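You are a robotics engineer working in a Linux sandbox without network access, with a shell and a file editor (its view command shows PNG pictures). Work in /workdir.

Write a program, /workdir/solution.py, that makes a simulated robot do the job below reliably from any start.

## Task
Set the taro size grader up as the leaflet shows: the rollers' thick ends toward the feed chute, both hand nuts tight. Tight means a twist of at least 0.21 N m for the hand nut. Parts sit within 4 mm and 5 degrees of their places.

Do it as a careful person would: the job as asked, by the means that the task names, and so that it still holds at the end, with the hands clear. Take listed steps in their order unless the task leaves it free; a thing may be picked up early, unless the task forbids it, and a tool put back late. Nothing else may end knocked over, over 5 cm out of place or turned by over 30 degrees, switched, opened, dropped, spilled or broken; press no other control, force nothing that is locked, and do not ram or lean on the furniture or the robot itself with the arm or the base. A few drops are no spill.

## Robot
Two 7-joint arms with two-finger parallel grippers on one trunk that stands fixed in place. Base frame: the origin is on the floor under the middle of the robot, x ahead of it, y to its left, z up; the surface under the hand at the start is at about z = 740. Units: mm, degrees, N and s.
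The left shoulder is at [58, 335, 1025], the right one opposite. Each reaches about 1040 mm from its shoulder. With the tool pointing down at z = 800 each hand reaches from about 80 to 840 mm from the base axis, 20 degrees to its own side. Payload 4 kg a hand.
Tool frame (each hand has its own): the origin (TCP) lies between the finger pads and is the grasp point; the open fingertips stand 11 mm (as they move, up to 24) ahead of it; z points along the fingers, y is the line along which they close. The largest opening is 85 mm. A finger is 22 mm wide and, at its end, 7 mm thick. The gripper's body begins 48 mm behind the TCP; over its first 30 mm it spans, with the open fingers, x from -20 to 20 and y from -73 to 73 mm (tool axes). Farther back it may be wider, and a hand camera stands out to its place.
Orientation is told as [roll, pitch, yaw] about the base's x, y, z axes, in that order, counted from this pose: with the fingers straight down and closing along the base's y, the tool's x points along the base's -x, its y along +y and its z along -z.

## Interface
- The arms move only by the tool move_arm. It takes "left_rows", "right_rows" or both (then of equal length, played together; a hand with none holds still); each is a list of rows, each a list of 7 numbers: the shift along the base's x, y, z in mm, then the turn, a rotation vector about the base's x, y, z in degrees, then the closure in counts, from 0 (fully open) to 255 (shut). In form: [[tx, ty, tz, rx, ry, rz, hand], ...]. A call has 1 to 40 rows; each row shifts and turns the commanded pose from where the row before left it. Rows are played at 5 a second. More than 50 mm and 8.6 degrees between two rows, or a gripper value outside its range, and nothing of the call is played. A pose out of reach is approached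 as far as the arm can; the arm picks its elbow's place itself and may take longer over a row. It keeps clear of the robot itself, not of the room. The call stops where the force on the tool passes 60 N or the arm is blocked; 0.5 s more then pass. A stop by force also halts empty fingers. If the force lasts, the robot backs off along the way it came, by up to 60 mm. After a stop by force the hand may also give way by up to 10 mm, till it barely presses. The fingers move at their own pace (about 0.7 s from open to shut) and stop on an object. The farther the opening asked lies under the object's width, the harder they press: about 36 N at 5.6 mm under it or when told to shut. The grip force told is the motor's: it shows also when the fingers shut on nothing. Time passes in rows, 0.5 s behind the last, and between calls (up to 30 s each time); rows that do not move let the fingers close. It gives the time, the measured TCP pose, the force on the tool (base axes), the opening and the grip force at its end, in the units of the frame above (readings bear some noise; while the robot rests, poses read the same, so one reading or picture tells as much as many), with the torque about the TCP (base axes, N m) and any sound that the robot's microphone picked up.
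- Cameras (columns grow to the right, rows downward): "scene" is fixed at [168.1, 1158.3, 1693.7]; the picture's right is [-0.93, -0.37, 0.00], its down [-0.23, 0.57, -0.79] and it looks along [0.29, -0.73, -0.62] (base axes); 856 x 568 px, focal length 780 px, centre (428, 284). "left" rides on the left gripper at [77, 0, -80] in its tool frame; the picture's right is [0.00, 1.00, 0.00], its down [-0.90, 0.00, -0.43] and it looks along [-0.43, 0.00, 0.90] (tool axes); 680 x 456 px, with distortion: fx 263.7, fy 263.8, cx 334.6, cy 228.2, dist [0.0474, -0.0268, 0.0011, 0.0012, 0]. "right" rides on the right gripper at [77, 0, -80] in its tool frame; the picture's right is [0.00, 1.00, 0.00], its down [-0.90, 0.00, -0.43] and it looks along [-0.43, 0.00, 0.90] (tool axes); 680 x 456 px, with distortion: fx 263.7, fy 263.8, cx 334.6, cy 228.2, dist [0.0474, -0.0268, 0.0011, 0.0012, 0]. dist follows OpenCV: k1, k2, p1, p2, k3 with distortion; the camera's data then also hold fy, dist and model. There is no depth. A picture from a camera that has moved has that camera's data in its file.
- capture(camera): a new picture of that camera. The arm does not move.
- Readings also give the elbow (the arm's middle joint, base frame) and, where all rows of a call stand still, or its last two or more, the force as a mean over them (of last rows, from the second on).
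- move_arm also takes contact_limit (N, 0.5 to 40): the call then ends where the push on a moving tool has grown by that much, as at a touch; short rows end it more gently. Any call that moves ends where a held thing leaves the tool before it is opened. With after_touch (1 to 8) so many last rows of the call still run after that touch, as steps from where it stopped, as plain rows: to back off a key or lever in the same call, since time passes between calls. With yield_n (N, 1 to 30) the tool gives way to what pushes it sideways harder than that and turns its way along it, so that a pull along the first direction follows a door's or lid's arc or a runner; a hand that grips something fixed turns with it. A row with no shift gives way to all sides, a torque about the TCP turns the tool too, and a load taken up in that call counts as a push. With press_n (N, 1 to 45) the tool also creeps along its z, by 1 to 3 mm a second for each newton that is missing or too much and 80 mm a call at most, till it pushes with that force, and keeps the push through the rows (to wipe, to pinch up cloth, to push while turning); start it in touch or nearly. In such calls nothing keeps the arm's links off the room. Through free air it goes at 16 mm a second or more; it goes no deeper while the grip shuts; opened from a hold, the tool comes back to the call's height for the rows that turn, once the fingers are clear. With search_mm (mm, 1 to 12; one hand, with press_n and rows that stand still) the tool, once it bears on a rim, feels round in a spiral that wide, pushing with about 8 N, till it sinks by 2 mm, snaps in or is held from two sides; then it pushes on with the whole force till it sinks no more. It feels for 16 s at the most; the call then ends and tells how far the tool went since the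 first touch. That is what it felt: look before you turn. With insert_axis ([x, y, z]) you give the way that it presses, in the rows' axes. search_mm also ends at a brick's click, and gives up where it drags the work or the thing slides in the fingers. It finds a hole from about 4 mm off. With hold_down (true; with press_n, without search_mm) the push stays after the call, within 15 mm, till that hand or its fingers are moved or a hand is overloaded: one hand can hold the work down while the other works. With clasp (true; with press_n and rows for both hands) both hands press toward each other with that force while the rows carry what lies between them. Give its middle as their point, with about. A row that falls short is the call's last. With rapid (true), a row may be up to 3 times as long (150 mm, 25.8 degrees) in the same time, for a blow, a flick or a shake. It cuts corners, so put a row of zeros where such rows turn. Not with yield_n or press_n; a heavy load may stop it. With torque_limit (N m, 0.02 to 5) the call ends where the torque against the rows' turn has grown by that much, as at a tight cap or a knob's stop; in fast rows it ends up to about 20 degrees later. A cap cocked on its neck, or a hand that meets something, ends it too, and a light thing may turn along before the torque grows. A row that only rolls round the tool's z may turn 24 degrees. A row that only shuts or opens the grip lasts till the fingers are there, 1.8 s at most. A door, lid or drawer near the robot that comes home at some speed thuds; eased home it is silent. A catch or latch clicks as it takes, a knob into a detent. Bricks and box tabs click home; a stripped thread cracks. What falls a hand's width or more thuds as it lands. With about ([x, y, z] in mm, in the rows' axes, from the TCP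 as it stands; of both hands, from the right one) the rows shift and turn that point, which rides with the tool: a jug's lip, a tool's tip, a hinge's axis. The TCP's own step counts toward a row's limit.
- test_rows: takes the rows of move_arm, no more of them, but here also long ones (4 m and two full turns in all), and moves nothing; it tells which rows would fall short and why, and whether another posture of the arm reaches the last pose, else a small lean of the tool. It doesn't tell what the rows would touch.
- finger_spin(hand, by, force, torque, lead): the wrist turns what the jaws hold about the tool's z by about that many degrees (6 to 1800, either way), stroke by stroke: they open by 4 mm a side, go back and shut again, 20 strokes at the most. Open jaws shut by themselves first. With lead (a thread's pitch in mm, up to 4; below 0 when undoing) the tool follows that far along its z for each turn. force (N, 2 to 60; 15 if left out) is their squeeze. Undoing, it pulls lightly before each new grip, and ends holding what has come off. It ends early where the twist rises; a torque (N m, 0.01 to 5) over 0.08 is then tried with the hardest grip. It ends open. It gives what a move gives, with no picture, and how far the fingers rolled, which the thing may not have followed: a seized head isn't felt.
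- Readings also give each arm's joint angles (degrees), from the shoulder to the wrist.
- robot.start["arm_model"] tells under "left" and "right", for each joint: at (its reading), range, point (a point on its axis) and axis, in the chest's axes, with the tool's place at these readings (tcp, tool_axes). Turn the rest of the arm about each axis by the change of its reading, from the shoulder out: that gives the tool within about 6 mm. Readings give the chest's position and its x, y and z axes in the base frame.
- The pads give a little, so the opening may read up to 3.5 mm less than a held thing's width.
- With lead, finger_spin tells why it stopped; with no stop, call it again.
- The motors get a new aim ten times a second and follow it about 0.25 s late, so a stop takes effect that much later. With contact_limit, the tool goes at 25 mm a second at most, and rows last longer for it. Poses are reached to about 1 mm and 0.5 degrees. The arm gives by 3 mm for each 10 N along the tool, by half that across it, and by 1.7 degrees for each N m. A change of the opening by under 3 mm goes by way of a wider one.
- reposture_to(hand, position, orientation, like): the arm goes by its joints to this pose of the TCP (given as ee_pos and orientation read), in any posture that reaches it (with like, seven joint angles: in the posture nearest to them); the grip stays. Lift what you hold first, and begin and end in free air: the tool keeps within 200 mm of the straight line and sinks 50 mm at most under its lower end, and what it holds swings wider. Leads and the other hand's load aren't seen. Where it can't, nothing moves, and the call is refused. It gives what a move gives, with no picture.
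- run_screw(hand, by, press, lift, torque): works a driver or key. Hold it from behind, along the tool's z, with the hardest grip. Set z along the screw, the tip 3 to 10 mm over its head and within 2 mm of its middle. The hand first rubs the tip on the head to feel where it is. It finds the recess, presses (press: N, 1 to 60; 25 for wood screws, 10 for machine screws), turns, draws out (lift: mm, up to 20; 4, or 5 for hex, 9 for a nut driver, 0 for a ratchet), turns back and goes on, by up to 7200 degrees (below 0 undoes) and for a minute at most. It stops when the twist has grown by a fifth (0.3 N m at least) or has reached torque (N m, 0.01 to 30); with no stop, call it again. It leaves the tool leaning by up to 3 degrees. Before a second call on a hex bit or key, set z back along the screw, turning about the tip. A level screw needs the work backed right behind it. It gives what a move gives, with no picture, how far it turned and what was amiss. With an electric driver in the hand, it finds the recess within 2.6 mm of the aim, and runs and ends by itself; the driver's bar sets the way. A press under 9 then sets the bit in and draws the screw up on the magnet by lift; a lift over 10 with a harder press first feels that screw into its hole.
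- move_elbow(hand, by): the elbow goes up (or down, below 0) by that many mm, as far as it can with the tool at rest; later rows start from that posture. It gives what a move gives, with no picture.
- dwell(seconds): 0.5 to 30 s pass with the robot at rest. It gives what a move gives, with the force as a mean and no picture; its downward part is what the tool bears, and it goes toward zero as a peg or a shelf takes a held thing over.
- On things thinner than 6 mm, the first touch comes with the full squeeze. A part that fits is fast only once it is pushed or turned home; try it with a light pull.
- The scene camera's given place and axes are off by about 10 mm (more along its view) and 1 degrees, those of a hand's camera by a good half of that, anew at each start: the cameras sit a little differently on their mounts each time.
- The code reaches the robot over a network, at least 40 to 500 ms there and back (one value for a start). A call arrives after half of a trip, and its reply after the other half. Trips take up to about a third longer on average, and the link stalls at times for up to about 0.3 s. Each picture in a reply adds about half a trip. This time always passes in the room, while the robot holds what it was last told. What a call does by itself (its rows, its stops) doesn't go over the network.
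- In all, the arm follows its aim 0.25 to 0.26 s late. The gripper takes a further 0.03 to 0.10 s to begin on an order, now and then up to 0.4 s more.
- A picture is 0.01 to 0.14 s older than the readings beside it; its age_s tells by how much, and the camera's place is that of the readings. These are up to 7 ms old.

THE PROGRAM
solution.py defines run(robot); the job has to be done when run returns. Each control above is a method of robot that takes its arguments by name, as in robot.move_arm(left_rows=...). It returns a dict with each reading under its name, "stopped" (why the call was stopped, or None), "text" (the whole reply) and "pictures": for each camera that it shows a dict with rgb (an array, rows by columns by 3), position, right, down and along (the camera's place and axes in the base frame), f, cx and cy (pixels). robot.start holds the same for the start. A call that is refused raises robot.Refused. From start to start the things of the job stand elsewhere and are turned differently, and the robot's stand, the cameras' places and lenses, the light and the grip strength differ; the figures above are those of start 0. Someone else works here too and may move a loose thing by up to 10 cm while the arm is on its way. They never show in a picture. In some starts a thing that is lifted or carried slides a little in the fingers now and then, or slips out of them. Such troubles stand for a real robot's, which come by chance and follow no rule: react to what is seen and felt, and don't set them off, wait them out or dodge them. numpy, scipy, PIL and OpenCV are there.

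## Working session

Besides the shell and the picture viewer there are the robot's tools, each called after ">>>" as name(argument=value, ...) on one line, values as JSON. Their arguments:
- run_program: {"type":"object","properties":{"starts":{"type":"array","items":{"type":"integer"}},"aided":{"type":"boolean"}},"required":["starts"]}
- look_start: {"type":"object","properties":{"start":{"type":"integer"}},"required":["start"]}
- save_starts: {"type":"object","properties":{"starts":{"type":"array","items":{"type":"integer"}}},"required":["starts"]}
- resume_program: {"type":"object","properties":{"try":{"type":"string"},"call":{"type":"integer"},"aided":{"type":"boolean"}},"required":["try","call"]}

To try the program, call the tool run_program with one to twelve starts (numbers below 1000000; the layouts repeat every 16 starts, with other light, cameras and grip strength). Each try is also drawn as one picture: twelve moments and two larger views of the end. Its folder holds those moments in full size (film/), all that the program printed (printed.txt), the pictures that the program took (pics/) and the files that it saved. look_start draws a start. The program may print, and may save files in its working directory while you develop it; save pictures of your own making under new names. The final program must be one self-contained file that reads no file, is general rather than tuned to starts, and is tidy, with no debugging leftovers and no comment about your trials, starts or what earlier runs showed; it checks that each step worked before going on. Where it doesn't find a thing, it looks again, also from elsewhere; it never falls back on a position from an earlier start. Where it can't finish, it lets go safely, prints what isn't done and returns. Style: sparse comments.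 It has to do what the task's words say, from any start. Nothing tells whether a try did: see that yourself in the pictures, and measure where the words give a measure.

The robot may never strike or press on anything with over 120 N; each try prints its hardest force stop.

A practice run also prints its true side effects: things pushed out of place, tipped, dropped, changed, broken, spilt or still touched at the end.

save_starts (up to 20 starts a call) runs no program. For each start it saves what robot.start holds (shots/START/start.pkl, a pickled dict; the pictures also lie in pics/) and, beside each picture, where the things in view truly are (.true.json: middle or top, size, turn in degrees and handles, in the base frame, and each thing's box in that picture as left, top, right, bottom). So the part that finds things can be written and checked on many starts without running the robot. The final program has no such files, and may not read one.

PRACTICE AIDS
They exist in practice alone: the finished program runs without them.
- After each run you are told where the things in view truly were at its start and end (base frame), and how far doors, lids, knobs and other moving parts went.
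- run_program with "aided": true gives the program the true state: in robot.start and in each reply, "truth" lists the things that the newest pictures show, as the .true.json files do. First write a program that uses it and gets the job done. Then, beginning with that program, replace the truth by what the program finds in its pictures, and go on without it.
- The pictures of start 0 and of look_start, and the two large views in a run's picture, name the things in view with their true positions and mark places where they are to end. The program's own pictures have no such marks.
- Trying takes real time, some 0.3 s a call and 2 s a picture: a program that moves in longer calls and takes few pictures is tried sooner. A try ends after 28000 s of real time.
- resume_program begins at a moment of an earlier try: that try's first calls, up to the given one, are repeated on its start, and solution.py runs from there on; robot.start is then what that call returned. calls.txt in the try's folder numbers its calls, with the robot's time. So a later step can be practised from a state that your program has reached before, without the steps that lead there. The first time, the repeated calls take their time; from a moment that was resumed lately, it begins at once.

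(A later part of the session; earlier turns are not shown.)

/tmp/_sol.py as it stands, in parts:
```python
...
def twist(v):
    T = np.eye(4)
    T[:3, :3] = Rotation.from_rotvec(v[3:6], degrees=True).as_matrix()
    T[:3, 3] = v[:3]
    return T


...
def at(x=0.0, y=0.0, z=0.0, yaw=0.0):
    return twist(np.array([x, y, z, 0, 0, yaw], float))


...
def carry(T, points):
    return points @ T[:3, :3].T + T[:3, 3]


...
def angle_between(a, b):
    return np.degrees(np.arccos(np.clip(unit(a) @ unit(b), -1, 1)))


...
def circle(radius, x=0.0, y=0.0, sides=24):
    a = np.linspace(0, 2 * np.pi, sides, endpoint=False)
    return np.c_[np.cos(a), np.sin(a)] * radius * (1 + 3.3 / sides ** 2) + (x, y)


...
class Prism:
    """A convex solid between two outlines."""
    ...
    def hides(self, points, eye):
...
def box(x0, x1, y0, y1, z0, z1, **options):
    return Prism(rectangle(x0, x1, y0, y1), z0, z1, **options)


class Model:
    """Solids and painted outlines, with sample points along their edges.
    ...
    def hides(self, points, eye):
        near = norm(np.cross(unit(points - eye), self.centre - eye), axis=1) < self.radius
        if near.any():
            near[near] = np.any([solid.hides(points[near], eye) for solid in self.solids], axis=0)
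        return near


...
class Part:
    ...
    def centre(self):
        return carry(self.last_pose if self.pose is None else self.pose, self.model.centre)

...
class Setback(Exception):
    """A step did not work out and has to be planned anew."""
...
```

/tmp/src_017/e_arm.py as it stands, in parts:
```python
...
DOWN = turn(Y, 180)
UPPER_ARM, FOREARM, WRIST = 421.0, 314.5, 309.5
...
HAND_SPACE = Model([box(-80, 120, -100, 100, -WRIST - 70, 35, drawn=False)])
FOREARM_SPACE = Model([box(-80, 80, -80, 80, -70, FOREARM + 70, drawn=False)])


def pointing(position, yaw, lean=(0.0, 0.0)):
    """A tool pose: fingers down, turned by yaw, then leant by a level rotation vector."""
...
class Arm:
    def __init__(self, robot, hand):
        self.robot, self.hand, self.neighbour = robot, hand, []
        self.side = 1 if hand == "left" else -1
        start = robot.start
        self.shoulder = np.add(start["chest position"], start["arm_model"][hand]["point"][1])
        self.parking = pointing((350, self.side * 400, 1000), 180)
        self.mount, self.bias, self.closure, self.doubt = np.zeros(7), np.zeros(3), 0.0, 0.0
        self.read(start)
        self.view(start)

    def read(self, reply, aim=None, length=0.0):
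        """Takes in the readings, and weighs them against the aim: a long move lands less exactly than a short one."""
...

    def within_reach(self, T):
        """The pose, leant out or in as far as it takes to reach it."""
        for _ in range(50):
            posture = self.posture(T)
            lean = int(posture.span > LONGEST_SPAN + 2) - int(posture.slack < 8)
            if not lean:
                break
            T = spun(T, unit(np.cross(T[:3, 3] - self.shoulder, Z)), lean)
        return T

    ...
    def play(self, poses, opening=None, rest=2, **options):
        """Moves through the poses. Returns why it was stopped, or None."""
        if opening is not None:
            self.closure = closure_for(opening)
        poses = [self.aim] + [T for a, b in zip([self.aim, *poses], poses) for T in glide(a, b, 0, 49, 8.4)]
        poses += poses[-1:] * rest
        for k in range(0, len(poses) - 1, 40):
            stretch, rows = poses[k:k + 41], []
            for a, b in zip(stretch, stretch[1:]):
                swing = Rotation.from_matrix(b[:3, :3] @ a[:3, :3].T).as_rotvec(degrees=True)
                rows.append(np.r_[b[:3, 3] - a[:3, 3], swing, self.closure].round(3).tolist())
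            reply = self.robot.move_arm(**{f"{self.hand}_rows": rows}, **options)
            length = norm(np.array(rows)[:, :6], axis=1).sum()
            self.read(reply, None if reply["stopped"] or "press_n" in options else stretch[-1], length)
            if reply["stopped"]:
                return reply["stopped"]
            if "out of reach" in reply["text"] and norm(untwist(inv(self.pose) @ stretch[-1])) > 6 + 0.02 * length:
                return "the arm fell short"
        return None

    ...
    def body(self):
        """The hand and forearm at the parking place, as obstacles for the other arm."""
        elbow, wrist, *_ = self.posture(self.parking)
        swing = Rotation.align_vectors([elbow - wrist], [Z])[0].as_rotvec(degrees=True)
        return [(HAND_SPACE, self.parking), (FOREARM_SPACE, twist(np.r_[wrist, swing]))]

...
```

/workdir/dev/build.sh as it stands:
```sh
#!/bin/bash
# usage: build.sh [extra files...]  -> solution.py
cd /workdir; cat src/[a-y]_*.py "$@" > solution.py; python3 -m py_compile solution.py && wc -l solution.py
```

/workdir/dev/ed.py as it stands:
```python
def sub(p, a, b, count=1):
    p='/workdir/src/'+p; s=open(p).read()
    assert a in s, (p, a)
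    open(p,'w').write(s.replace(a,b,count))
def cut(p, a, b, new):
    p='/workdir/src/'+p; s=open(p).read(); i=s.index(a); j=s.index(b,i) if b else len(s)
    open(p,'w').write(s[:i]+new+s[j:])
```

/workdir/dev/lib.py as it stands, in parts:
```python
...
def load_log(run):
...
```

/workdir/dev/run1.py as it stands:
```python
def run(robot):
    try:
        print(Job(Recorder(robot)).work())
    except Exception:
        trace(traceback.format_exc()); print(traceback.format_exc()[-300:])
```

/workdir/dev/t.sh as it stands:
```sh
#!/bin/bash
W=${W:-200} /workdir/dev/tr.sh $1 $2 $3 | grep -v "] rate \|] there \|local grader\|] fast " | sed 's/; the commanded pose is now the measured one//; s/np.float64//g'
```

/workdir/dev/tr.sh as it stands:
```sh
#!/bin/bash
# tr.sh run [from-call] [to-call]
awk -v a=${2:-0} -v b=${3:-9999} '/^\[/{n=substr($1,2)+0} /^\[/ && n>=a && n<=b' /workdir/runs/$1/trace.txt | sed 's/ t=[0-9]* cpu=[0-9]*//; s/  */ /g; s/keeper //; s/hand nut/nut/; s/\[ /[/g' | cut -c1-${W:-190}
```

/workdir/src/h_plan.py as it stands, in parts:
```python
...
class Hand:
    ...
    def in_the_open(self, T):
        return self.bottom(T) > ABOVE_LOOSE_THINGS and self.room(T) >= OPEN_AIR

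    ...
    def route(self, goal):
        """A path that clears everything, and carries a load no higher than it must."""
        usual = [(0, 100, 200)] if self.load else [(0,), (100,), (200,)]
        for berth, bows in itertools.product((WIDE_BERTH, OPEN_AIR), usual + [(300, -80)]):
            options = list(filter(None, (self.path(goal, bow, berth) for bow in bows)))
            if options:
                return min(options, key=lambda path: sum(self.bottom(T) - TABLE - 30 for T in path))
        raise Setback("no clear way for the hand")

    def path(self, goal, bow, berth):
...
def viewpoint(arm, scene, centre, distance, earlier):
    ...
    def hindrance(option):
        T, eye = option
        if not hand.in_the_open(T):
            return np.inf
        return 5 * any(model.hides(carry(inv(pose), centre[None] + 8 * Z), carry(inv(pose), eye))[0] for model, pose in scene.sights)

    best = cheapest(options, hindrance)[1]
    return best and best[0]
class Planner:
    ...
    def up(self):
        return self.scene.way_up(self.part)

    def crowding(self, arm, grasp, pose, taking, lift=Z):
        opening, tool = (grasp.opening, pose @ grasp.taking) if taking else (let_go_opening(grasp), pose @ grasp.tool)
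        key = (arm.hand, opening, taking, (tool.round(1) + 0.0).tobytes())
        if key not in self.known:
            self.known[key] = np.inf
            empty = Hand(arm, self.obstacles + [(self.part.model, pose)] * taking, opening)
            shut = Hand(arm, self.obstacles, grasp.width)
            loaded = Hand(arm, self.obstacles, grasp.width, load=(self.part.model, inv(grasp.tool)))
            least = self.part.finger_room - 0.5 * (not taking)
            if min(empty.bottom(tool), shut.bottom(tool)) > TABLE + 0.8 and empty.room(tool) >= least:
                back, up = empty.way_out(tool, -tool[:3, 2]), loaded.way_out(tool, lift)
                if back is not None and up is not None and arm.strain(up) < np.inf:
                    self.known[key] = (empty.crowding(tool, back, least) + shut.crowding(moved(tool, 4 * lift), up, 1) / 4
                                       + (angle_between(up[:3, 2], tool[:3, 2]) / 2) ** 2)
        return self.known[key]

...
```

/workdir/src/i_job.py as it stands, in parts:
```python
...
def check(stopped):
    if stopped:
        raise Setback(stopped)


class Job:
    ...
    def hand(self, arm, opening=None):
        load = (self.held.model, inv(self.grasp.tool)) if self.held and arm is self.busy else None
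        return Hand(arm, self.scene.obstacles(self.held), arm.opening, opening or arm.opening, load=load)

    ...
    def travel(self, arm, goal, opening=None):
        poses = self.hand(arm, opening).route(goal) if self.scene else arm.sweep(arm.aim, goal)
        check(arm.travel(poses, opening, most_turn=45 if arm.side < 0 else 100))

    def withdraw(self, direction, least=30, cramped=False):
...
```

```bash
cd /workdir; W=230 dev/t.sh 018_start47 88 112 | head; echo; W=230 dev/t.sh 018_start28 118 186 | head -24; echo;  W=230 dev/t.sh 018_start18 0 400 | grep -B6 -A3 "fell short"; cat dev/j.py; python3 dev/j.py 018_start47 right 76 102
```

```text
[88] opened 62.9 [0.1 -0.4 0.6]
[97] FOUND red cup (array([363.94, -153.9 , 777.49]), array([0. , 1. , -0.01]), False)
[97] PLAN red cup left seat (313,-116,784 y29 l26,-45) -> (637,-195,799 y90 l-37,0) 12
[99] * move_arm {} left hand out of reach, approached as far as the arm can: row 22 (row 22: the arm would meet the other arm; short by 25.0 mm and 7.0 degrees)
[99] SETBACK the arm fell short
[100] PLAN red cup left seat (314,-116,771 y-150 l22,-39) -> (637,-208,798 y-89 l-44,0) 22
[101] * move_arm {} left hand out of reach, approached as far as the arm can: row 5 (row 5: the arm would meet the other arm; short by 2.0 mm and 6.0 degrees)
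[101] SETBACK the arm fell short
[102] PLAN red cup left seat (313,-116,784 y29 l26,-45) -> (637,-195,799 y90 l-37,0) 12
[103] * move_arm {} left hand out of reach, approached as far as the arm can: row 2 (row 2: the arm would meet the other arm; short by 10.0 mm and 7.0 degrees)

[122] VERIFY red cup 0.66 1.0
[122] PLAN orange cup right seat (712,-415,795 y-129 l5,-4) -> (664,20,801 y-179 l0,-7) 22
[128] at grasp [0.33 -0. -0.36 0.11 -0. -0.11]
[129] closed 2.9 [0.3 0.4 -0.8] [0.33 -0. -0.36 0.11 -0. -0.11]
[131] lifted 2.9 [-0.8 -0.3 -1.9] [-0.01, 0.03, 0.01]
[135] DROP orange cup 11 25 (593,-218,941 y-152 l3,-5)
[136] truth [([610.0, -312.0, 796.0], -55.0, 34)]
[136] SETBACK let fall
[147] FOUND orange cup (array([609.49, -312.42, 795.39]), array([0.56, -0.01, -0.83]), False)
[147] PLAN orange cup right stage (634,-294,825 y-144 l-5,9) -> (479,-261,840 y-59 l38,22) 85
[152] at grasp [-0.28 0.52 -0.02 0.34 0.24 -0.04]
[153] closed 78.1 [-0.6 1. 2.4] [-0.28 0.52 -0.02 0.34 0.24 -0.04]
[155] lifted 78.1 [-0.1 0. -0.5] [0.03, -0.02, 0.0]
[160] slid orange cup [0.3 -0.34 4.12 -0.31 4.68 -0.26] m 0.92 w 0.69 n 153 c 0.90
[160] SETBACK there is no room for the hand
[169] slid orange cup [3.05 0.33 1.16 0.33 -0.45 0.2 ] m 0.93 w 0.73 n 155 c 0.91
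[170] * move_arm {'contact_limit': 4} stopped in row 15 (right hand): touch
[171] opened 84.0 [-0.1 -0.1 0. ]
[183] FOUND orange cup (array([342.78, 95.11, 798.67]), array([-1., 0., -0.]), False)
[183] PLAN orange cup right seat (302,75,805 y-29 l-25,-45) -> (686,20,799 y-179 l0,-37) 22
[186] * move_arm {} right hand out of reach, approached as far as the arm can: row 7 (row 7: the arm would meet the other arm; short by 4.0 mm and 0.0 degrees)
[186] SETBACK the arm fell short

[99] FOUND red cup (array([491.24, -217.17, 797.97]), array([-1., -0., 0.]), False)
[99] PLAN red cup left stage (452,-217,805 y-179 l0,-44) -> (364,-119,816 y30 l22,-38) 70
[106] at grasp [-0.24 0.09 0.95 0.05 -0.02 0.2 ]
[107] closed 55.8 [1. 0. 1.1] [-0.24 0.09 0.95 0.05 -0.02 0.2 ]
[109] lifted 55.8 [0.3 0. 0.2] [0.0, 0.01, 0.01]
[110] * move_arm {} left hand out of reach, approached as far as the arm can: row 14 (row 14: the arm would meet the other arm; short by 29.0 mm and 7.0 degrees)
[110] SETBACK the arm fell short
[123] opened 62.4 [1.1 0.2 0.6]
[136] FOUND red cup (array([370.37, -118.31, 778.36]), array([-0.01, 1. , -0.01]), False)
[136] PLAN red cup right stage (407,-67,785 y-60 l-45,-27) -> (512,-252,793 y-90 l37,0) 22
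import sys,pickle,numpy as np
run,hand,a,b=sys.argv[1],sys.argv[2],int(sys.argv[3]),int(sys.argv[4])
f=open(f'/workdir/runs/{run}/log.pkl','rb')
for n in range(b+1):
    name,kw,r=pickle.load(f)
    if n<a: continue
    if name=='capture': print(n,'capture',kw['camera']); continue
    rows=kw.get(hand+'_rows',[]); I=lambda v:' '.join('%d'%round(x) for x in v)
    print(n,name[5:],len(rows),'d',I(np.sum(rows,0)[:6]) if rows else '','| pos',I(r[hand+'_ee_pos']),'| ori',I(r[hand+'_orientation']),'| j',I(r[hand+'_joint angles']),'| elb',I(r[hand+'_elbow']),'| w',r[hand+'_grip_width'],(r.get('stopped') or '')[:90])
76 arm 3 d 1 0 0 0 0 0 | pos 669 -157 864 | ori -1 1 -155 | j 12 53 -8 57 6 70 6 | elb 389 -265 1279 | w 71.1 
77 arm 13 d 0 1 -32 0 0 0 | pos 670 -156 834 | ori -1 1 -155 | j 12 55 -8 58 6 66 6 | elb 397 -260 1265 | w 70.2 
78 arm 3 d 0 0 0 0 0 0 | pos 670 -156 834 | ori -1 1 -155 | j 12 55 -8 58 6 66 6 | elb 397 -260 1265 | w 55.8 
79 arm 6 d 0 0 60 0 0 0 | pos 670 -155 896 | ori -1 1 -155 | j 12 52 -8 54 6 74 6 | elb 383 -265 1286 | w 55.8 
80 arm 2 d 0 0 0 0 0 0 | pos 670 -155 895 | ori -1 1 -155 | j 12 52 -8 54 6 74 6 | elb 383 -265 1286 | w 55.8 
81 arm 6 d -129 1 -1 0 1 -36 | pos 541 -154 893 | ori -1 0 170 | j 20 35 0 87 0 58 -30 | elb 295 -255 1367 | w 55.8 
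82 arm 6 d -154 1 0 0 0 -43 | pos 386 -155 892 | ori 0 0 127 | j 36 20 10 114 -5 46 -76 | elb 179 -249 1424 | w 55.8 
83 arm 4 d -26 0 0 0 0 -7 | pos 358 -156 892 | ori 0 0 120 | j 39 17 12 119 -5 44 -84 | elb 163 -253 1424 | w 55.8 
84 capture right
85 arm 16 d 1 0 -65 0 0 0 | pos 364 -154 828 | ori 0 0 120 | j 38 26 10 122 -8 32 -82 | elb 211 -222 1401 | w 55.8 
86 arm 13 d 0 0 0 0 0 0 | pos 364 -154 822 | ori 0 0 120 | j 38 27 10 123 -8 31 -82 | elb 212 -221 1400 | w 55.8 
87 arm 6 d 0 0 0 0 0 0 | pos 364 -154 822 | ori 0 1 120 | j 38 27 10 123 -8 31 -82 | elb 211 -215 1400 | w 55.8 
88 arm 3 d 0 0 0 0 0 0 | pos 364 -154 821 | ori 0 0 120 | j 37 27 10 123 -8 31 -82 | elb 216 -219 1404 | w 62.9 
89 arm 1 d 0 0 11 0 0 0 | pos 363 -153 832 | ori 0 0 120 | j 38 25 10 122 -8 33 -82 | elb 206 -223 1404 | w 62.9 
90 arm 5 d 0 -1 34 0 0 0 | pos 363 -155 866 | ori 0 1 120 | j 39 21 12 120 -6 40 -84 | elb 178 -236 1417 | w 62.9 
91 arm 9 d -56 31 107 -7 -7 30 | pos 308 -122 972 | ori 0 10 150 | j 54 6 6 116 11 56 -85 | elb 90 -298 1445 | w 84.3 
92 capture right
93 arm 14 d 53 -96 -1 34 19 -56 | pos 362 -219 973 | ori 0 -25 90 | j 23 7 30 121 -33 61 -65 | elb 113 -314 1442 | w 84.3 
94 capture right
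95 arm 12 d 56 55 0 -7 2 76 | pos 417 -164 971 | ori 1 -21 166 | j 27 29 15 86 -15 86 -22 | elb 248 -241 1390 | w 84.3 
96 arm 5 d 10 10 0 2 3 14 | pos 428 -153 972 | ori 0 -25 -180 | j 26 35 12 78 -13 93 -13 | elb 276 -228 1370 | w 84.3 
97 capture right
98 arm 16 d -77 -246 29 0 -25 0 | pos 349 -400 1000 | ori 0 0 -180 | j 7 2 22 114 0 64 15 | elb 71 -334 1445 | w 84.3 
99 arm 0 d  | pos 349 -400 1000 | ori 0 0 -180 | j 7 2 22 114 0 64 15 | elb 71 -334 1445 | w 84.3 
100 capture scene
101 arm 0 d  | pos 349 -400 999 | ori 0 0 -180 | j 7 2 22 114 0 64 15 | elb 71 -334 1445 | w 84.3 
102 capture scene
```

```bash
cd /workdir; cat > /tmp/e5.py <<'EOF'
exec(open('/workdir/dev/ed.py').read())
sub('e_arm.py','''FOREARM_SPACE = Model([box(-80, 80, -80, 80, -70, FOREARM + 70, drawn=False)])
''','''FOREARM_SPACE = Model([box(-80, 80, -80, 80, -70, FOREARM + 70, drawn=False)])
SHOULDER_SPACE = Model([Prism(circle(150, sides=12), -290, UPPER_ARM + 70, drawn=False)])
FELL_SHORT = "the arm fell short"
''')
sub('e_arm.py','return "the arm fell short"','return FELL_SHORT')
sub('e_arm.py','''        """The hand and forearm at the parking place, as obstacles for the other arm."""''','''        """The arm at its parking place, as obstacles for the other one."""''')
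sub('e_arm.py','''(FOREARM_SPACE, twist(np.r_[wrist, swing]))]''','''(FOREARM_SPACE, twist(np.r_[wrist, swing])),
                (SHOULDER_SPACE, at(*self.shoulder))]''')
sub('e_arm.py','self.robot, self.hand, self.neighbour = robot, hand, []','self.robot, self.hand, self.neighbour, self.unreached = robot, hand, [], []')
sub('e_arm.py','''    def within_reach(self, T):''','''    def misgivings(self, T):
        """An extra cost for poses like those that the arm has failed to get to."""
        wrist = carry(T, -WRIST * Z)
        failures = sum(norm(wrist - carry(other, -WRIST * Z)) < 70 for other in self.unreached)
        return 10 * failures if failures < 2 else np.inf

    def within_reach(self, T):''')
sub('h_plan.py','''                                       + (angle_between(up[:3, 2], tool[:3, 2]) / 2) ** 2)''','''                                       + (angle_between(up[:3, 2], tool[:3, 2]) / 2) ** 2
                                       + arm.misgivings(back if taking else up))''')
sub('h_plan.py','''        if not hand.in_the_open(T):
            return np.inf
        return 5 * any(model.hides(carry(inv(pose), centre[None] + 8 * Z), carry(inv(pose), eye))[0] for model, pose in scene.sights)''','''        if not hand.in_the_open(T):
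            return np.inf
        hidden = any(model.hides(carry(inv(pose), centre[None] + 8 * Z), carry(inv(pose), eye))[0]
                     for model, pose in scene.sights)
        return 5 * hidden + arm.misgivings(T)''')
sub('h_plan.py','''        raise Setback("no clear way for the hand")
''','''        self.arm.unreached.append(goal)
        raise Setback("no clear way for the hand")
''')
sub('i_job.py','''        check(arm.travel(poses, opening, most_turn=45 if arm.side < 0 else 100))
''','''        stopped = arm.travel(poses, opening, most_turn=45 if arm.side < 0 else 100)
        if stopped == FELL_SHORT:
            arm.unreached.append(goal)
        check(stopped)
''')
EOF
python3 /tmp/e5.py; export OMP_NUM_THREADS=1; python3 - <<'EOF'
exec(open('dev/lib.py').read())
# how close did the wrist/links come to the other shoulder's axis at "would meet the other arm" stops, and in normal runs
for run in sorted(glob.glob('runs/018_*')+glob.glob('runs/016_*')):
    L=load_log(run); best=(1e9,); stops=[]
    for n,(name,kw,r) in enumerate(L):
        if name=='capture': continue
        for h,s in (('left',1),('right',-1)):
            T=at(*r[h+'_ee_pos']); T[:3,:3]=Rotation.from_euler('xyz',r[h+'_orientation'],degrees=True).as_matrix()@DOWN[:3,:3]
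            w=carry(T,-WRIST*Z); d=norm(w[:2]-(58,-s*335))
            if h+' hand out of reach' in r.get('text','') and 'other arm' in r['text']: stops.append(round(d))
            best=min(best,(round(d),n,h))
    print(run,best,sorted(set(stops)))
EOF
```

```text
runs/016_start32 (457, 282, 'left') []
runs/016_start35 (431, 417, 'right') []
runs/016_start36 (357, 351, 'right') []
runs/016_start37 (352, 365, 'left') []
runs/016_start39 (334, 260, 'right') []
runs/016_start40 (359, 367, 'right') []
runs/016_start42 (473, 24, 'left') []
runs/016_start46 (457, 307, 'left') []
runs/016_start47 (400, 307, 'right') []
runs/018_start18 (118, 125, 'left') [134]
runs/018_start28 (116, 192, 'right') [117, 118, 119]
runs/018_start33 (475, 25, 'left') []
runs/018_start39 (476, 50, 'right') []
runs/018_start46 (412, 211, 'right') []
runs/018_start47 (109, 105, 'left') [109, 111, 115]
```

```bash
cd /workdir; sed -i 's/Prism(circle(150, sides=12), -290/Prism(circle(120, sides=12), -290/' src/e_arm.py; dev/build.sh dev/rec.py dev/run1.py; df -h /workdir | tail -1; du -sh runs
```

```text
2064 solution.py
/dev/vda        252G  3.0G   79G   4% /
1.5G	runs
```

>>> run_program(starts=[48,49,50,51,52,53,54,59,60,61,62,63])

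```text
start 48: the program ran to its end; ended at 1445 s after 417 calls; force stops 0; side effects: none; picture: runs/019_start48/film.png
truly, at the start (base frame, mm): green grade cup middle [775.0, -267.0, 768.0], turned -150.0 degrees; yellow grade cup middle [556.0, -425.0, 768.0], turned 127.0 degrees; orange grade cup middle [795.0, -439.0, 768.0], turned -19.0 degrees; red grade cup middle [581.0, -242.0, 768.0], turned 68.0 degrees; stepped roller middle [484.0, 42.0, 770.0], turned -87.0 degrees; keeper bar middle [393.0, 346.0, 745.0], turned 72.0 degrees; stepped roller middle [556.0, 46.0, 770.0], turned -87.0 degrees; keeper bar middle [643.0, 522.0, 745.0], turned 64.0 degrees; feed chute middle [688.0, 381.0, 766.0], turned -159.0 degrees; hand nut middle [355.0, 126.0, 749.0], turned -1.0 degrees; hand nut middle [405.0, 20.0, 749.0], turned 142.0 degrees; roller rest middle [519.0, 44.0, 756.0], turned -87.0 degrees
truly, at the end (base frame, mm): green grade cup middle [694.0, 152.0, 774.0], turned -90.0 degrees; yellow grade cup middle [696.0, 68.0, 774.0], turned -90.0 degrees; orange grade cup middle [695.0, -18.0, 774.0], turned 90.0 degrees; red grade cup middle [694.0, -102.0, 774.0], turned -91.0 degrees; stepped roller middle [729.0, 24.0, 858.0], turned -90.0 degrees; keeper bar middle [694.0, 204.0, 870.0], turned 90.0 degrees; stepped roller middle [660.0, 25.0, 858.0], turned -90.0 degrees; keeper bar middle [693.0, -153.0, 870.0], turned 90.0 degrees; feed chute middle [694.0, 273.0, 903.0], turned -90.0 degrees; hand nut middle [624.0, 204.0, 884.0], turned 43.0 degrees; hand nut middle [624.0, -154.0, 884.0], turned 180.0 degrees
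[]

start 49: the program ran to its end; ended at 1609 s after 441 calls; force stops 0; side effects: none; picture: runs/019_start49/film.png
truly, at the start (base frame, mm): green grade cup middle [696.0, -228.0, 768.0], turned -94.0 degrees; yellow grade cup middle [528.0, -379.0, 768.0], turned 2.0 degrees; orange grade cup middle [705.0, -372.0, 768.0], turned -152.0 degrees; red grade cup middle [465.0, -238.0, 768.0], turned 87.0 degrees; stepped roller middle [477.0, 27.0, 770.0], turned -94.0 degrees; keeper bar middle [520.0, 343.0, 745.0], turned 113.0 degrees; stepped roller middle [549.0, 21.0, 770.0], turned -94.0 degrees; keeper bar middle [689.0, 549.0, 745.0], turned -6.0 degrees; feed chute middle [479.0, 475.0, 766.0], turned 24.0 degrees; hand nut middle [773.0, 366.0, 749.0], turned -63.0 degrees; hand nut middle [873.0, 377.0, 749.0], turned -27.0 degrees; roller rest middle [512.0, 24.0, 756.0], turned -94.0 degrees
truly, at the end (base frame, mm): green grade cup middle [694.0, 152.0, 774.0], turned -90.0 degrees; yellow grade cup middle [695.0, 68.0, 774.0], turned 90.0 degrees; orange grade cup middle [694.0, -17.0, 774.0], turned -90.0 degrees; red grade cup middle [693.0, -102.0, 774.0], turned 90.0 degrees; stepped roller middle [659.0, 24.0, 858.0], turned -90.0 degrees; keeper bar middle [694.0, 204.0, 870.0], turned 90.0 degrees; stepped roller middle [729.0, 23.0, 858.0], turned -90.0 degrees; keeper bar middle [694.0, -154.0, 870.0], turned -90.0 degrees; feed chute middle [694.0, 273.0, 903.0], turned -90.0 degrees; hand nut middle [624.0, -154.0, 884.0], turned -162.0 degrees; hand nut middle [624.0, 204.0, 884.0], turned -102.0 degrees
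[]

start 50: the program ran to its end; ended at 1455 s after 455 calls; force stops 0; side effects: none; picture: runs/019_start50/film.png
truly, at the start (base frame, mm): green grade cup middle [631.0, -232.0, 768.0], turned -108.0 degrees; yellow grade cup middle [480.0, -384.0, 768.0], turned -5.0 degrees; orange grade cup middle [762.0, -304.0, 768.0], turned 8.0 degrees; red grade cup middle [376.0, -151.0, 768.0], turned -163.0 degrees; stepped roller middle [484.0, 45.0, 770.0], turned -90.0 degrees; keeper bar middle [554.0, 411.0, 745.0], turned -85.0 degrees; stepped roller middle [556.0, 45.0, 770.0], turned -90.0 degrees; keeper bar middle [387.0, 69.0, 745.0], turned -158.0 degrees; feed chute middle [858.0, 389.0, 766.0], turned -139.0 degrees; hand nut middle [568.0, 338.0, 749.0], turned -172.0 degrees; hand nut middle [432.0, 425.0, 749.0], turned 79.0 degrees; roller rest middle [519.0, 45.0, 756.0], turned -90.0 degrees
truly, at the end (base frame, mm): green grade cup middle [694.0, 152.0, 774.0], turned -90.0 degrees; yellow grade cup middle [695.0, 67.0, 774.0], turned 90.0 degrees; orange grade cup middle [695.0, -17.0, 774.0], turned 90.0 degrees; red grade cup middle [695.0, -102.0, 774.0], turned 90.0 degrees; stepped roller middle [729.0, 26.0, 858.0], turned -90.0 degrees; keeper bar middle [694.0, 204.0, 870.0], turned -90.0 degrees; stepped roller middle [659.0, 25.0, 858.0], turned -90.0 degrees; keeper bar middle [694.0, -154.0, 870.0], turned 90.0 degrees; feed chute middle [695.0, 272.0, 903.0], turned -90.0 degrees; hand nut middle [624.0, -154.0, 884.0], turned 76.0 degrees; hand nut middle [624.0, 204.0, 884.0], turned 86.0 degrees
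[]

start 51: the program ran to its end; ended at 7602 s after 822 calls; force stops 0; side effects: none; picture: runs/019_start51/film.png
truly, at the start (base frame, mm): green grade cup middle [625.0, -270.0, 768.0], turned -115.0 degrees; yellow grade cup middle [460.0, -391.0, 768.0], turned -119.0 degrees; orange grade cup middle [768.0, -429.0, 768.0], turned 49.0 degrees; red grade cup middle [419.0, -207.0, 768.0], turned -9.0 degrees; stepped roller middle [477.0, 67.0, 770.0], turned -91.0 degrees; keeper bar middle [513.0, 339.0, 745.0], turned 79.0 degrees; stepped roller middle [549.0, 66.0, 770.0], turned -91.0 degrees; keeper bar middle [565.0, 454.0, 745.0], turned 132.0 degrees; feed chute middle [717.0, 415.0, 766.0], turned -143.0 degrees; hand nut middle [383.0, 173.0, 749.0], turned 172.0 degrees; hand nut middle [876.0, 247.0, 749.0], turned 77.0 degrees; roller rest middle [512.0, 66.0, 756.0], turned -91.0 degrees
truly, at the end (base frame, mm): green grade cup middle [694.0, 151.0, 774.0], turned -90.0 degrees; yellow grade cup middle [695.0, 68.0, 774.0], turned -90.0 degrees; orange grade cup middle [695.0, -17.0, 774.0], turned 90.0 degrees; red grade cup middle [694.0, -102.0, 774.0], turned -90.0 degrees; stepped roller middle [659.0, 25.0, 858.0], turned -90.0 degrees; keeper bar middle [694.0, 203.0, 870.0], turned 90.0 degrees; stepped roller middle [728.0, 25.0, 858.0], turned -90.0 degrees; keeper bar middle [694.0, -153.0, 870.0], turned -90.0 degrees; feed chute middle [717.0, 415.0, 766.0], turned -143.0 degrees; hand nut middle [624.0, 205.0, 884.0], turned 140.0 degrees; hand nut middle [876.0, 247.0, 749.0], turned 77.0 degrees; roller rest middle [512.0, 66.0, 756.0], turned -91.0 degrees
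setback: the arm fell short
setback: stopped in row 10 (left hand): the held thing left the tool
setback: stopped in row 13 (left hand): the held thing left the tool
setback: the nut does not tighten
setback: the nut does not tighten
setback: the nut does not tighten
setback: the nut does not tighten
setback: the nut does not tighten
setback: the nut does not tighten
setback: the nut does not tighten
setback: the nut does not tighten
setback: the nut does not tighten
setback: the nut does not tighten
setback: the nut does not tighten
setback: the nut does not tighten
setback: the nut does not tighten
setback: the nut does not tighten
setback: the nut does not tighten
['hand nut', 'hand nut', 'feed chute']

start 52: the program ran to its end; ended at 1513 s after 407 calls; force stops 0; side effects: none; picture: runs/019_start52/film.png
truly, at the start (base frame, mm): green grade cup middle [691.0, -261.0, 768.0], turned -57.0 degrees; yellow grade cup middle [376.0, -324.0, 768.0], turned 16.0 degrees; orange grade cup middle [765.0, -421.0, 768.0], turned 159.0 degrees; red grade cup middle [548.0, -280.0, 768.0], turned 7.0 degrees; stepped roller middle [469.0, 72.0, 770.0], turned -87.0 degrees; keeper bar middle [458.0, 441.0, 745.0], turned -46.0 degrees; stepped roller middle [541.0, 76.0, 770.0], turned -87.0 degrees; keeper bar middle [683.0, 508.0, 745.0], turned -82.0 degrees; feed chute middle [636.0, 381.0, 766.0], turned -120.0 degrees; hand nut middle [470.0, 341.0, 749.0], turned 88.0 degrees; hand nut middle [397.0, 212.0, 749.0], turned 148.0 degrees; roller rest middle [504.0, 74.0, 756.0], turned -87.0 degrees
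truly, at the end (base frame, mm): green grade cup middle [695.0, 152.0, 774.0], turned -89.0 degrees; yellow grade cup middle [695.0, 68.0, 774.0], turned -90.0 degrees; orange grade cup middle [694.0, -17.0, 774.0], turned -90.0 degrees; red grade cup middle [693.0, -102.0, 774.0], turned -90.0 degrees; stepped roller middle [659.0, 24.0, 858.0], turned -90.0 degrees; keeper bar middle [693.0, -154.0, 870.0], turned 90.0 degrees; stepped roller middle [728.0, 24.0, 858.0], turned -90.0 degrees; keeper bar middle [694.0, 204.0, 870.0], turned -90.0 degrees; feed chute middle [695.0, 273.0, 903.0], turned -90.0 degrees; hand nut middle [624.0, 204.0, 884.0], turned -47.0 degrees; hand nut middle [624.0, -154.0, 884.0], turned 169.0 degrees; roller rest middle [505.0, 74.0, 756.0], turned -87.0 degrees
[]

start 53: the program ran to its end; ended at 1634 s after 437 calls; force stops 0; side effects: none; picture: runs/019_start53/film.png
truly, at the start (base frame, mm): green grade cup middle [757.0, -254.0, 768.0], turned 170.0 degrees; yellow grade cup middle [564.0, -435.0, 768.0], turned -31.0 degrees; orange grade cup middle [887.0, -402.0, 768.0], turned -89.0 degrees; red grade cup middle [505.0, -231.0, 768.0], turned -171.0 degrees; stepped roller middle [476.0, 83.0, 770.0], turned -91.0 degrees; keeper bar middle [483.0, 477.0, 745.0], turned -126.0 degrees; stepped roller middle [548.0, 82.0, 770.0], turned -91.0 degrees; keeper bar middle [412.0, 337.0, 745.0], turned -75.0 degrees; feed chute middle [724.0, 489.0, 766.0], turned -29.0 degrees; hand nut middle [613.0, 336.0, 749.0], turned 63.0 degrees; hand nut middle [366.0, -36.0, 749.0], turned -12.0 degrees; roller rest middle [512.0, 83.0, 756.0], turned -91.0 degrees
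truly, at the end (base frame, mm): green grade cup middle [694.0, 150.0, 774.0], turned 90.0 degrees; yellow grade cup middle [695.0, 68.0, 774.0], turned 90.0 degrees; orange grade cup middle [693.0, -18.0, 774.0], turned -90.0 degrees; red grade cup middle [693.0, -103.0, 774.0], turned 90.0 degrees; stepped roller middle [660.0, 24.0, 858.0], turned -90.0 degrees; keeper bar middle [695.0, 205.0, 870.0], turned -90.0 degrees; stepped roller middle [729.0, 23.0, 858.0], turned -90.0 degrees; keeper bar middle [694.0, -154.0, 870.0], turned 90.0 degrees; feed chute middle [694.0, 273.0, 903.0], turned -90.0 degrees; hand nut middle [624.0, 204.0, 884.0], turned -2.0 degrees; hand nut middle [624.0, -154.0, 884.0], turned -148.0 degrees; roller rest middle [511.0, 83.0, 756.0], turned -91.0 degrees
setback: things are not where they were
[]

start 54: the program ran to its end; ended at 490 s after 164 calls; force stops 0; side effects: none; picture: runs/019_start54/film.png
truly, at the start (base frame, mm): green grade cup middle [751.0, -283.0, 768.0], turned -90.0 degrees; yellow grade cup middle [460.0, -404.0, 768.0], turned 134.0 degrees; orange grade cup middle [754.0, -448.0, 768.0], turned -55.0 degrees; red grade cup middle [569.0, -219.0, 768.0], turned -97.0 degrees; stepped roller middle [490.0, 62.0, 770.0], turned -91.0 degrees; keeper bar middle [565.0, 389.0, 745.0], turned -106.0 degrees; stepped roller middle [562.0, 61.0, 770.0], turned -91.0 degrees; keeper bar middle [572.0, 518.0, 745.0], turned 118.0 degrees; feed chute middle [743.0, 383.0, 766.0], turned -44.0 degrees; hand nut middle [414.0, 335.0, 749.0], turned 127.0 degrees; hand nut middle [390.0, -39.0, 749.0], turned -100.0 degrees; roller rest middle [525.0, 62.0, 756.0], turned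 -91.0 degrees
truly, at the end (base frame, mm): yellow grade cup middle [695.0, 69.0, 774.0], turned -90.0 degrees; orange grade cup middle [694.0, -17.0, 774.0], turned -90.0 degrees; red grade cup middle [693.0, -102.0, 774.0], turned -90.0 degrees; stepped roller middle [490.0, 62.0, 770.0], turned -91.0 degrees; keeper bar middle [565.0, 389.0, 745.0], turned -106.0 degrees; stepped roller middle [562.0, 61.0, 770.0], turned -91.0 degrees; keeper bar middle [572.0, 518.0, 745.0], turned 118.0 degrees; feed chute middle [743.0, 383.0, 766.0], turned -44.0 degrees; hand nut middle [414.0, 335.0, 749.0], turned 127.0 degrees; hand nut middle [390.0, -39.0, 749.0], turned -100.0 degrees
setback: things are not where they were
setback: there is no room for the hand
setback: there is no room for the hand
setback: there is no room for the hand
setback: there is no room for the hand
setback: there is no room for the hand
setback: there is no room for the hand
setback: there is no room for the hand
setback: there is no room for the hand
setback: there is no room for the hand
setback: there is no room for the hand
setback: there is no room for the hand
setback: there is no room for the hand
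setback: there is no room for the hand
setback: there is no room for the hand
setback: there is no room for the hand
setback: there is no room for the hand
setback: there is no room for the hand
setback: there is no room for the hand
setback: there is no room for the hand
setback: there is no room for the hand
['green cup', 'roller', 'roller', 'keeper bar', 'keeper bar', 'hand nut', 'hand nut', 'feed chute']

start 59: the program ran to its end; ended at 1406 s after 409 calls; force stops 0; side effects: none; picture: runs/019_start59/film.png
truly, at the start (base frame, mm): green grade cup middle [802.0, -388.0, 768.0], turned -95.0 degrees; yellow grade cup middle [614.0, -534.0, 768.0], turned 101.0 degrees; orange grade cup middle [555.0, -409.0, 768.0], turned -104.0 degrees; red grade cup middle [390.0, -359.0, 768.0], turned -162.0 degrees; stepped roller middle [470.0, -39.0, 770.0], turned -86.0 degrees; keeper bar middle [475.0, 209.0, 745.0], turned 104.0 degrees; stepped roller middle [542.0, -34.0, 770.0], turned -86.0 degrees; keeper bar middle [628.0, 320.0, 745.0], turned -158.0 degrees; feed chute middle [754.0, 351.0, 766.0], turned -118.0 degrees; hand nut middle [356.0, -9.0, 749.0], turned -33.0 degrees; hand nut middle [457.0, 358.0, 749.0], turned -129.0 degrees; roller rest middle [505.0, -37.0, 756.0], turned -86.0 degrees
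truly, at the end (base frame, mm): green grade cup middle [694.0, 52.0, 774.0], turned -89.0 degrees; yellow grade cup middle [695.0, -32.0, 774.0], turned -90.0 degrees; orange grade cup middle [694.0, -117.0, 774.0], turned 90.0 degrees; red grade cup middle [694.0, -202.0, 774.0], turned -90.0 degrees; stepped roller middle [729.0, -75.0, 858.0], turned -90.0 degrees; keeper bar middle [695.0, -253.0, 870.0], turned 90.0 degrees; stepped roller middle [660.0, -76.0, 858.0], turned -90.0 degrees; keeper bar middle [694.0, 105.0, 870.0], turned -90.0 degrees; feed chute middle [694.0, 172.0, 903.0], turned -90.0 degrees; hand nut middle [624.0, -254.0, 884.0], turned 176.0 degrees; hand nut middle [624.0, 104.0, 884.0], turned -106.0 degrees
[]

start 60: the program ran to its end; ended at 1418 s after 431 calls; force stops 0; side effects: none; picture: runs/019_start60/film.png
truly, at the start (base frame, mm): green grade cup middle [705.0, -240.0, 768.0], turned -97.0 degrees; yellow grade cup middle [546.0, -418.0, 768.0], turned 23.0 degrees; orange grade cup middle [760.0, -417.0, 768.0], turned -39.0 degrees; red grade cup middle [500.0, -252.0, 768.0], turned -86.0 degrees; stepped roller middle [487.0, 9.0, 770.0], turned -93.0 degrees; keeper bar middle [603.0, 368.0, 745.0], turned 66.0 degrees; stepped roller middle [559.0, 5.0, 770.0], turned -93.0 degrees; keeper bar middle [370.0, 315.0, 745.0], turned 41.0 degrees; feed chute middle [754.0, 409.0, 766.0], turned -80.0 degrees; hand nut middle [527.0, 257.0, 749.0], turned -81.0 degrees; hand nut middle [411.0, -68.0, 749.0], turned 100.0 degrees; roller rest middle [522.0, 7.0, 756.0], turned -93.0 degrees
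truly, at the end (base frame, mm): green grade cup middle [695.0, 152.0, 774.0], turned -90.0 degrees; yellow grade cup middle [695.0, 68.0, 774.0], turned 90.0 degrees; orange grade cup middle [694.0, -18.0, 774.0], turned -90.0 degrees; red grade cup middle [693.0, -103.0, 774.0], turned -90.0 degrees; stepped roller middle [658.0, 25.0, 858.0], turned -90.0 degrees; keeper bar middle [694.0, 204.0, 870.0], turned 90.0 degrees; stepped roller middle [729.0, 24.0, 858.0], turned -90.0 degrees; keeper bar middle [694.0, -154.0, 870.0], turned -90.0 degrees; feed chute middle [694.0, 273.0, 903.0], turned -90.0 degrees; hand nut middle [624.0, 204.0, 884.0], turned -45.0 degrees; hand nut middle [624.0, -154.0, 884.0], turned -41.0 degrees
setback: things are not where they were
[]

start 61: the program ran to its end; ended at 1446 s after 455 calls; force stops 0; side effects: none; picture: runs/019_start61/film.png
truly, at the start (base frame, mm): green grade cup middle [673.0, -339.0, 768.0], turned -70.0 degrees; yellow grade cup middle [494.0, -490.0, 768.0], turned -30.0 degrees; orange grade cup middle [714.0, -502.0, 768.0], turned -98.0 degrees; red grade cup middle [425.0, -328.0, 768.0], turned 179.0 degrees; stepped roller middle [482.0, -53.0, 770.0], turned -89.0 degrees; keeper bar middle [651.0, 286.0, 745.0], turned 69.0 degrees; stepped roller middle [554.0, -51.0, 770.0], turned -89.0 degrees; keeper bar middle [343.0, 222.0, 745.0], turned 84.0 degrees; feed chute middle [635.0, 457.0, 766.0], turned 179.0 degrees; hand nut middle [376.0, 16.0, 749.0], turned -89.0 degrees; hand nut middle [522.0, 391.0, 749.0], turned -14.0 degrees; roller rest middle [517.0, -52.0, 756.0], turned -89.0 degrees
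truly, at the end (base frame, mm): green grade cup middle [694.0, 52.0, 774.0], turned -89.0 degrees; yellow grade cup middle [695.0, -34.0, 774.0], turned 90.0 degrees; orange grade cup middle [695.0, -117.0, 774.0], turned -90.0 degrees; red grade cup middle [694.0, -203.0, 774.0], turned -90.0 degrees; stepped roller middle [659.0, -75.0, 858.0], turned -90.0 degrees; keeper bar middle [693.0, 104.0, 870.0], turned 90.0 degrees; stepped roller middle [729.0, -76.0, 858.0], turned -90.0 degrees; keeper bar middle [694.0, -254.0, 870.0], turned -90.0 degrees; feed chute middle [694.0, 172.0, 903.0], turned -90.0 degrees; hand nut middle [624.0, 104.0, 884.0], turned -110.0 degrees
setback: the fingers did not close on it
[]

start 62: the program ran to its end; ended at 1596 s after 404 calls; force stops 0; side effects: none; picture: runs/019_start62/film.png
truly, at the start (base frame, mm): green grade cup middle [602.0, -255.0, 768.0], turned -92.0 degrees; yellow grade cup middle [453.0, -432.0, 768.0], turned 41.0 degrees; orange grade cup middle [696.0, -400.0, 768.0], turned -63.0 degrees; red grade cup middle [360.0, -202.0, 768.0], turned 94.0 degrees; stepped roller middle [465.0, 66.0, 770.0], turned -85.0 degrees; keeper bar middle [382.0, 347.0, 745.0], turned 76.0 degrees; stepped roller middle [537.0, 73.0, 770.0], turned -85.0 degrees; keeper bar middle [552.0, 405.0, 745.0], turned -154.0 degrees; feed chute middle [727.0, 397.0, 766.0], turned 170.0 degrees; hand nut middle [732.0, 532.0, 749.0], turned 68.0 degrees; hand nut middle [788.0, 119.0, 750.0], turned 149.0 degrees; roller rest middle [500.0, 69.0, 756.0], turned -85.0 degrees
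truly, at the end (base frame, mm): green grade cup middle [694.0, 153.0, 774.0], turned -89.0 degrees; yellow grade cup middle [695.0, 68.0, 774.0], turned 89.0 degrees; orange grade cup middle [694.0, -17.0, 774.0], turned -90.0 degrees; red grade cup middle [693.0, -102.0, 774.0], turned 90.0 degrees; stepped roller middle [660.0, 24.0, 858.0], turned -90.0 degrees; keeper bar middle [694.0, -153.0, 870.0], turned -90.0 degrees; stepped roller middle [729.0, 24.0, 858.0], turned -90.0 degrees; keeper bar middle [694.0, 205.0, 870.0], turned -90.0 degrees; feed chute middle [694.0, 274.0, 903.0], turned -90.0 degrees; hand nut middle [624.0, 204.0, 884.0], turned -79.0 degrees; hand nut middle [624.0, -154.0, 884.0], turned -36.0 degrees; roller rest middle [500.0, 69.0, 756.0], turned -85.0 degrees
[]

start 63: the program ran to its end; ended at 1529 s after 480 calls; force stops 0; side effects: none; picture: runs/019_start63/film.png
truly, at the start (base frame, mm): green grade cup middle [733.0, -356.0, 768.0], turned -122.0 degrees; yellow grade cup middle [548.0, -531.0, 768.0], turned 150.0 degrees; orange grade cup middle [694.0, -556.0, 768.0], turned 94.0 degrees; red grade cup middle [512.0, -335.0, 768.0], turned -112.0 degrees; stepped roller middle [475.0, -49.0, 770.0], turned -87.0 degrees; keeper bar middle [470.0, 396.0, 745.0], turned 69.0 degrees; stepped roller middle [547.0, -45.0, 770.0], turned -87.0 degrees; keeper bar middle [500.0, 216.0, 745.0], turned -74.0 degrees; feed chute middle [830.0, 290.0, 766.0], turned 75.0 degrees; hand nut middle [468.0, 313.0, 749.0], turned 134.0 degrees; hand nut middle [398.0, 34.0, 749.0], turned -53.0 degrees; roller rest middle [510.0, -47.0, 756.0], turned -87.0 degrees
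truly, at the end (base frame, mm): green grade cup middle [694.0, 53.0, 774.0], turned -89.0 degrees; yellow grade cup middle [694.0, -32.0, 774.0], turned 90.0 degrees; red grade cup middle [693.0, -202.0, 774.0], turned -91.0 degrees; stepped roller middle [660.0, -76.0, 858.0], turned -90.0 degrees; keeper bar middle [695.0, 104.0, 870.0], turned 90.0 degrees; stepped roller middle [729.0, -76.0, 858.0], turned -90.0 degrees; keeper bar middle [694.0, -253.0, 870.0], turned -90.0 degrees; feed chute middle [694.0, 174.0, 903.0], turned -90.0 degrees; hand nut middle [624.0, 104.0, 884.0], turned -177.0 degrees; hand nut middle [624.0, -254.0, 884.0], turned 177.0 degrees
setback: stopped in row 19 (right hand): the held thing left the tool
setback: stopped in row 13 (left hand): the held thing left the tool
[]
```

```bash
cd /workdir; W=200 dev/t.sh 019_start54 120 150 | head -20; echo; W=220 dev/t.sh 019_start51 0 999 | grep -n -B4 -A1 "fell short" | head -12; W=200 dev/t.sh 019_start51 0 999 | grep -B22 -A16 -m1 "does not tighten"
```

```text
[120] lifted 2.7 [0. -0.4 -0.6] [0.02, 0.02, 0.03]
[134] over [0.06 0.5 0.25] [-0.07 0.08 -0.27] [-0.5 0.9 0. ]
[136] down [0.26 0.3 0.55] [-0.07 -0.02 -0.27] [0.4 0. 2. ] [-0.03, 0.03, -0.02]
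[137] opened 10.0 [0.6 0.1 0.2]
[143] VERIFY yellow cup 0.91 1.0
[143] PLAN green cup right seat (693,-289,794 y90 l29,0) -> (637,146,800 y90 l29,0) 22
[143] SETBACK there is no room for the hand
[144] PLAN green cup right seat (693,-289,794 y-89 l29,0) -> (637,146,800 y-89 l29,0) 22
[144] SETBACK there is no room for the hand
[145] PLAN green cup right seat (693,-289,794 y90 l29,0) -> (637,146,800 y90 l29,0) 22
[145] SETBACK there is no room for the hand
[146] PLAN green cup right seat (693,-289,794 y-89 l29,0) -> (637,146,800 y-89 l29,0) 22
[146] SETBACK there is no room for the hand
[147] PLAN green cup right seat (693,-289,794 y90 l29,0) -> (637,146,800 y90 l29,0) 22
[147] SETBACK there is no room for the hand
[148] PLAN green cup right seat (693,-289,794 y-89 l29,0) -> (637,146,800 y-89 l29,0) 22
[148] SETBACK there is no room for the hand
[149] PLAN green cup right seat (693,-289,794 y90 l29,0) -> (637,146,800 y90 l29,0) 22
[149] SETBACK there is no room for the hand
[150] PLAN green cup right seat (693,-289,794 y-89 l29,0) -> (637,146,800 y-89 l29,0) 22

1-[19] * move_arm {} left hand out of reach, approached as far as the arm can: row 4 (row 4: joint 1 at its end (1 is at the shoulder); short by 11.0 mm and 5.0 degrees)
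2:[19] SETBACK the arm fell short
3-[72] grader [693.83 25.8 740. -0. -0. 0.09] [array([2.35, -1.02, 8.17, -0.3 , -0.38, -0.45, -0. ]), array([1.53, -5. , -6.98, 0.25, 0.26, -0.53, -0. ])] [(array([694.14, 25.97, 740. , -0. , -0. , 0.12]), (0.802
[403] opened 37.8 [0.6 0. 1.4]
[406] PLAN nut left seat (560,317,768 y-150 l0,0) -> (623,204,903 y-149 l0,0) 47
[414] at grasp [0.21 -0.55 1.31 0.2 -0. -0.1 ]
[416] closed 31.2 [0.4 -0.5 0.8] [0.24 -0.42 1.11 0.2 -0. -0.1 ]
[418] lifted 31.2 [-0.1 0.6 0.1] [0.0, -0.03, 0.0]
[420] slid nut [-2.91 -1.59 -5.81 -1.37 2.4 -0.03] m 0.69 w 0.49 n 68 c 0.58
[429] over [-0.01 -0.01 0.13] [0.21 -0.07 0.14] [-0.4 -0.1 0. ]
[430] down [-0.21 -0.01 -4.97] [0.21 -0.07 0.14] [0. 0.4 2.7] [-0.01, 0.05, 0.03]
[433] * finger_spin {'hand': 'left', 'by': 720, 'torque': 0.38, 'lead': 1.25} fingers rolled: 720.0 | strokes: 5
[433] spin [-2.81 -0.21 -5.57] 46.7 [0.4 0.3 0.8] 57.2
[434] * finger_spin {'hand': 'left', 'by': 720, 'torque': 0.38, 'lead': 1.25} fingers rolled: 720.0 | strokes: 5
[434] spin [-2.41 -1.01 -3.67] 46.7 [0.4 -0.2 -0.4] 58.2
[435] * finger_spin {'hand': 'left', 'by': 720, 'torque': 0.38, 'lead': 1.25} fingers rolled: 720.0 | strokes: 5
[435] spin [-2.61 -1.21 -2.57] 46.1 [-0.2 1. -0.8] 57.8
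[436] * finger_spin {'hand': 'left', 'by': 720, 'torque': 0.38, 'lead': 1.25} fingers rolled: 720.0 | strokes: 5
[436] spin [-2.11 0.29 -0.47] 46.7 [0.1 -0.1 0.4] 57.599999999999994
[437] * finger_spin {'hand': 'left', 'by': 720, 'torque': 0.38, 'lead': 1.25} fingers rolled: 720.0 | strokes: 5
[437] spin [-1.41 -3.21 5.93] 44.7 [-0.6 0.7 0.8] 56.900000000000006
[438] * finger_spin {'hand': 'left', 'by': 720, 'torque': 0.38, 'lead': 1.25} fingers rolled: 720.0 | strokes: 5
[438] spin [-1.61 -0.01 7.73] 25.3 [-0.2 -0.3 0.5] 56.400000000000006
[439] * finger_spin {'hand': 'left', 'by': 720, 'torque': 0.38, 'lead': 1.25} fingers rolled: 580.0 | strokes: 4 | stopped: the grip shut on nothing
[439] spin [-1.91 -0.21 10.53] 0.0 [0.3 -2. 0.1] 179.5
[439] SETBACK the nut does not tighten
[448] PLAN nut left seat (624,204,898 y-179 l0,-1) -> (623,204,903 y60 l0,0) 47
[453] at grasp [0.08 -0.13 0.14 0.14 -0.02 -0.09]
[454] closed 31.1 [0.5 0.3 0.7] [0.08 -0.13 0.14 0.14 -0.02 -0.09]
[455] * finger_spin {'hand': 'left', 'by': 720, 'torque': 0.38, 'lead': 1.25} fingers rolled: 720.0 | strokes: 5
[455] spin [0.43 0.85 -1.94] 46.8 [0.3 0. 0.2] 33.400000000000006
[456] * finger_spin {'hand': 'left', 'by': 720, 'torque': 0.38, 'lead': 1.25} fingers rolled: 720.0 | strokes: 5
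[456] spin [-1.17 0.95 1.66] 46.4 [-1.1 -0.3 0.4] 32.400000000000006
[457] * finger_spin {'hand': 'left', 'by': 720, 'torque': 0.38, 'lead': 1.25} fingers rolled: 720.0 | strokes: 5
[457] spin [-0.37 0.65 3.96] 44.3 [-0.4 -0.4 -0.4] 31.80000000000001
[458] * finger_spin {'hand': 'left', 'by': 720, 'torque': 0.38, 'lead': 1.25} fingers rolled: 720.0 | strokes: 5
[458] spin [-0.57 1.35 7.36] 44.3 [-0.5 0.4 -0.4] 31.099999999999994
[459] * finger_spin {'hand': 'left', 'by': 720, 'torque': 0.38, 'lead': 1.25} fingers rolled: 0.0 | strokes: 0 | stopped: the grip shut on nothing
[459] spin [-0.57 1.85 12.16] 16.7 [1. -1.3 0.8] 188.7
[459] SETBACK the nut does not tighten
[468] PLAN nut left seat (623,205,898 y-179 l0,0) -> (623,204,903 y-89 l0,0) 47
[473] at grasp [-0.16 0.87 -0.64 -0.15 0.04 0.19]
```

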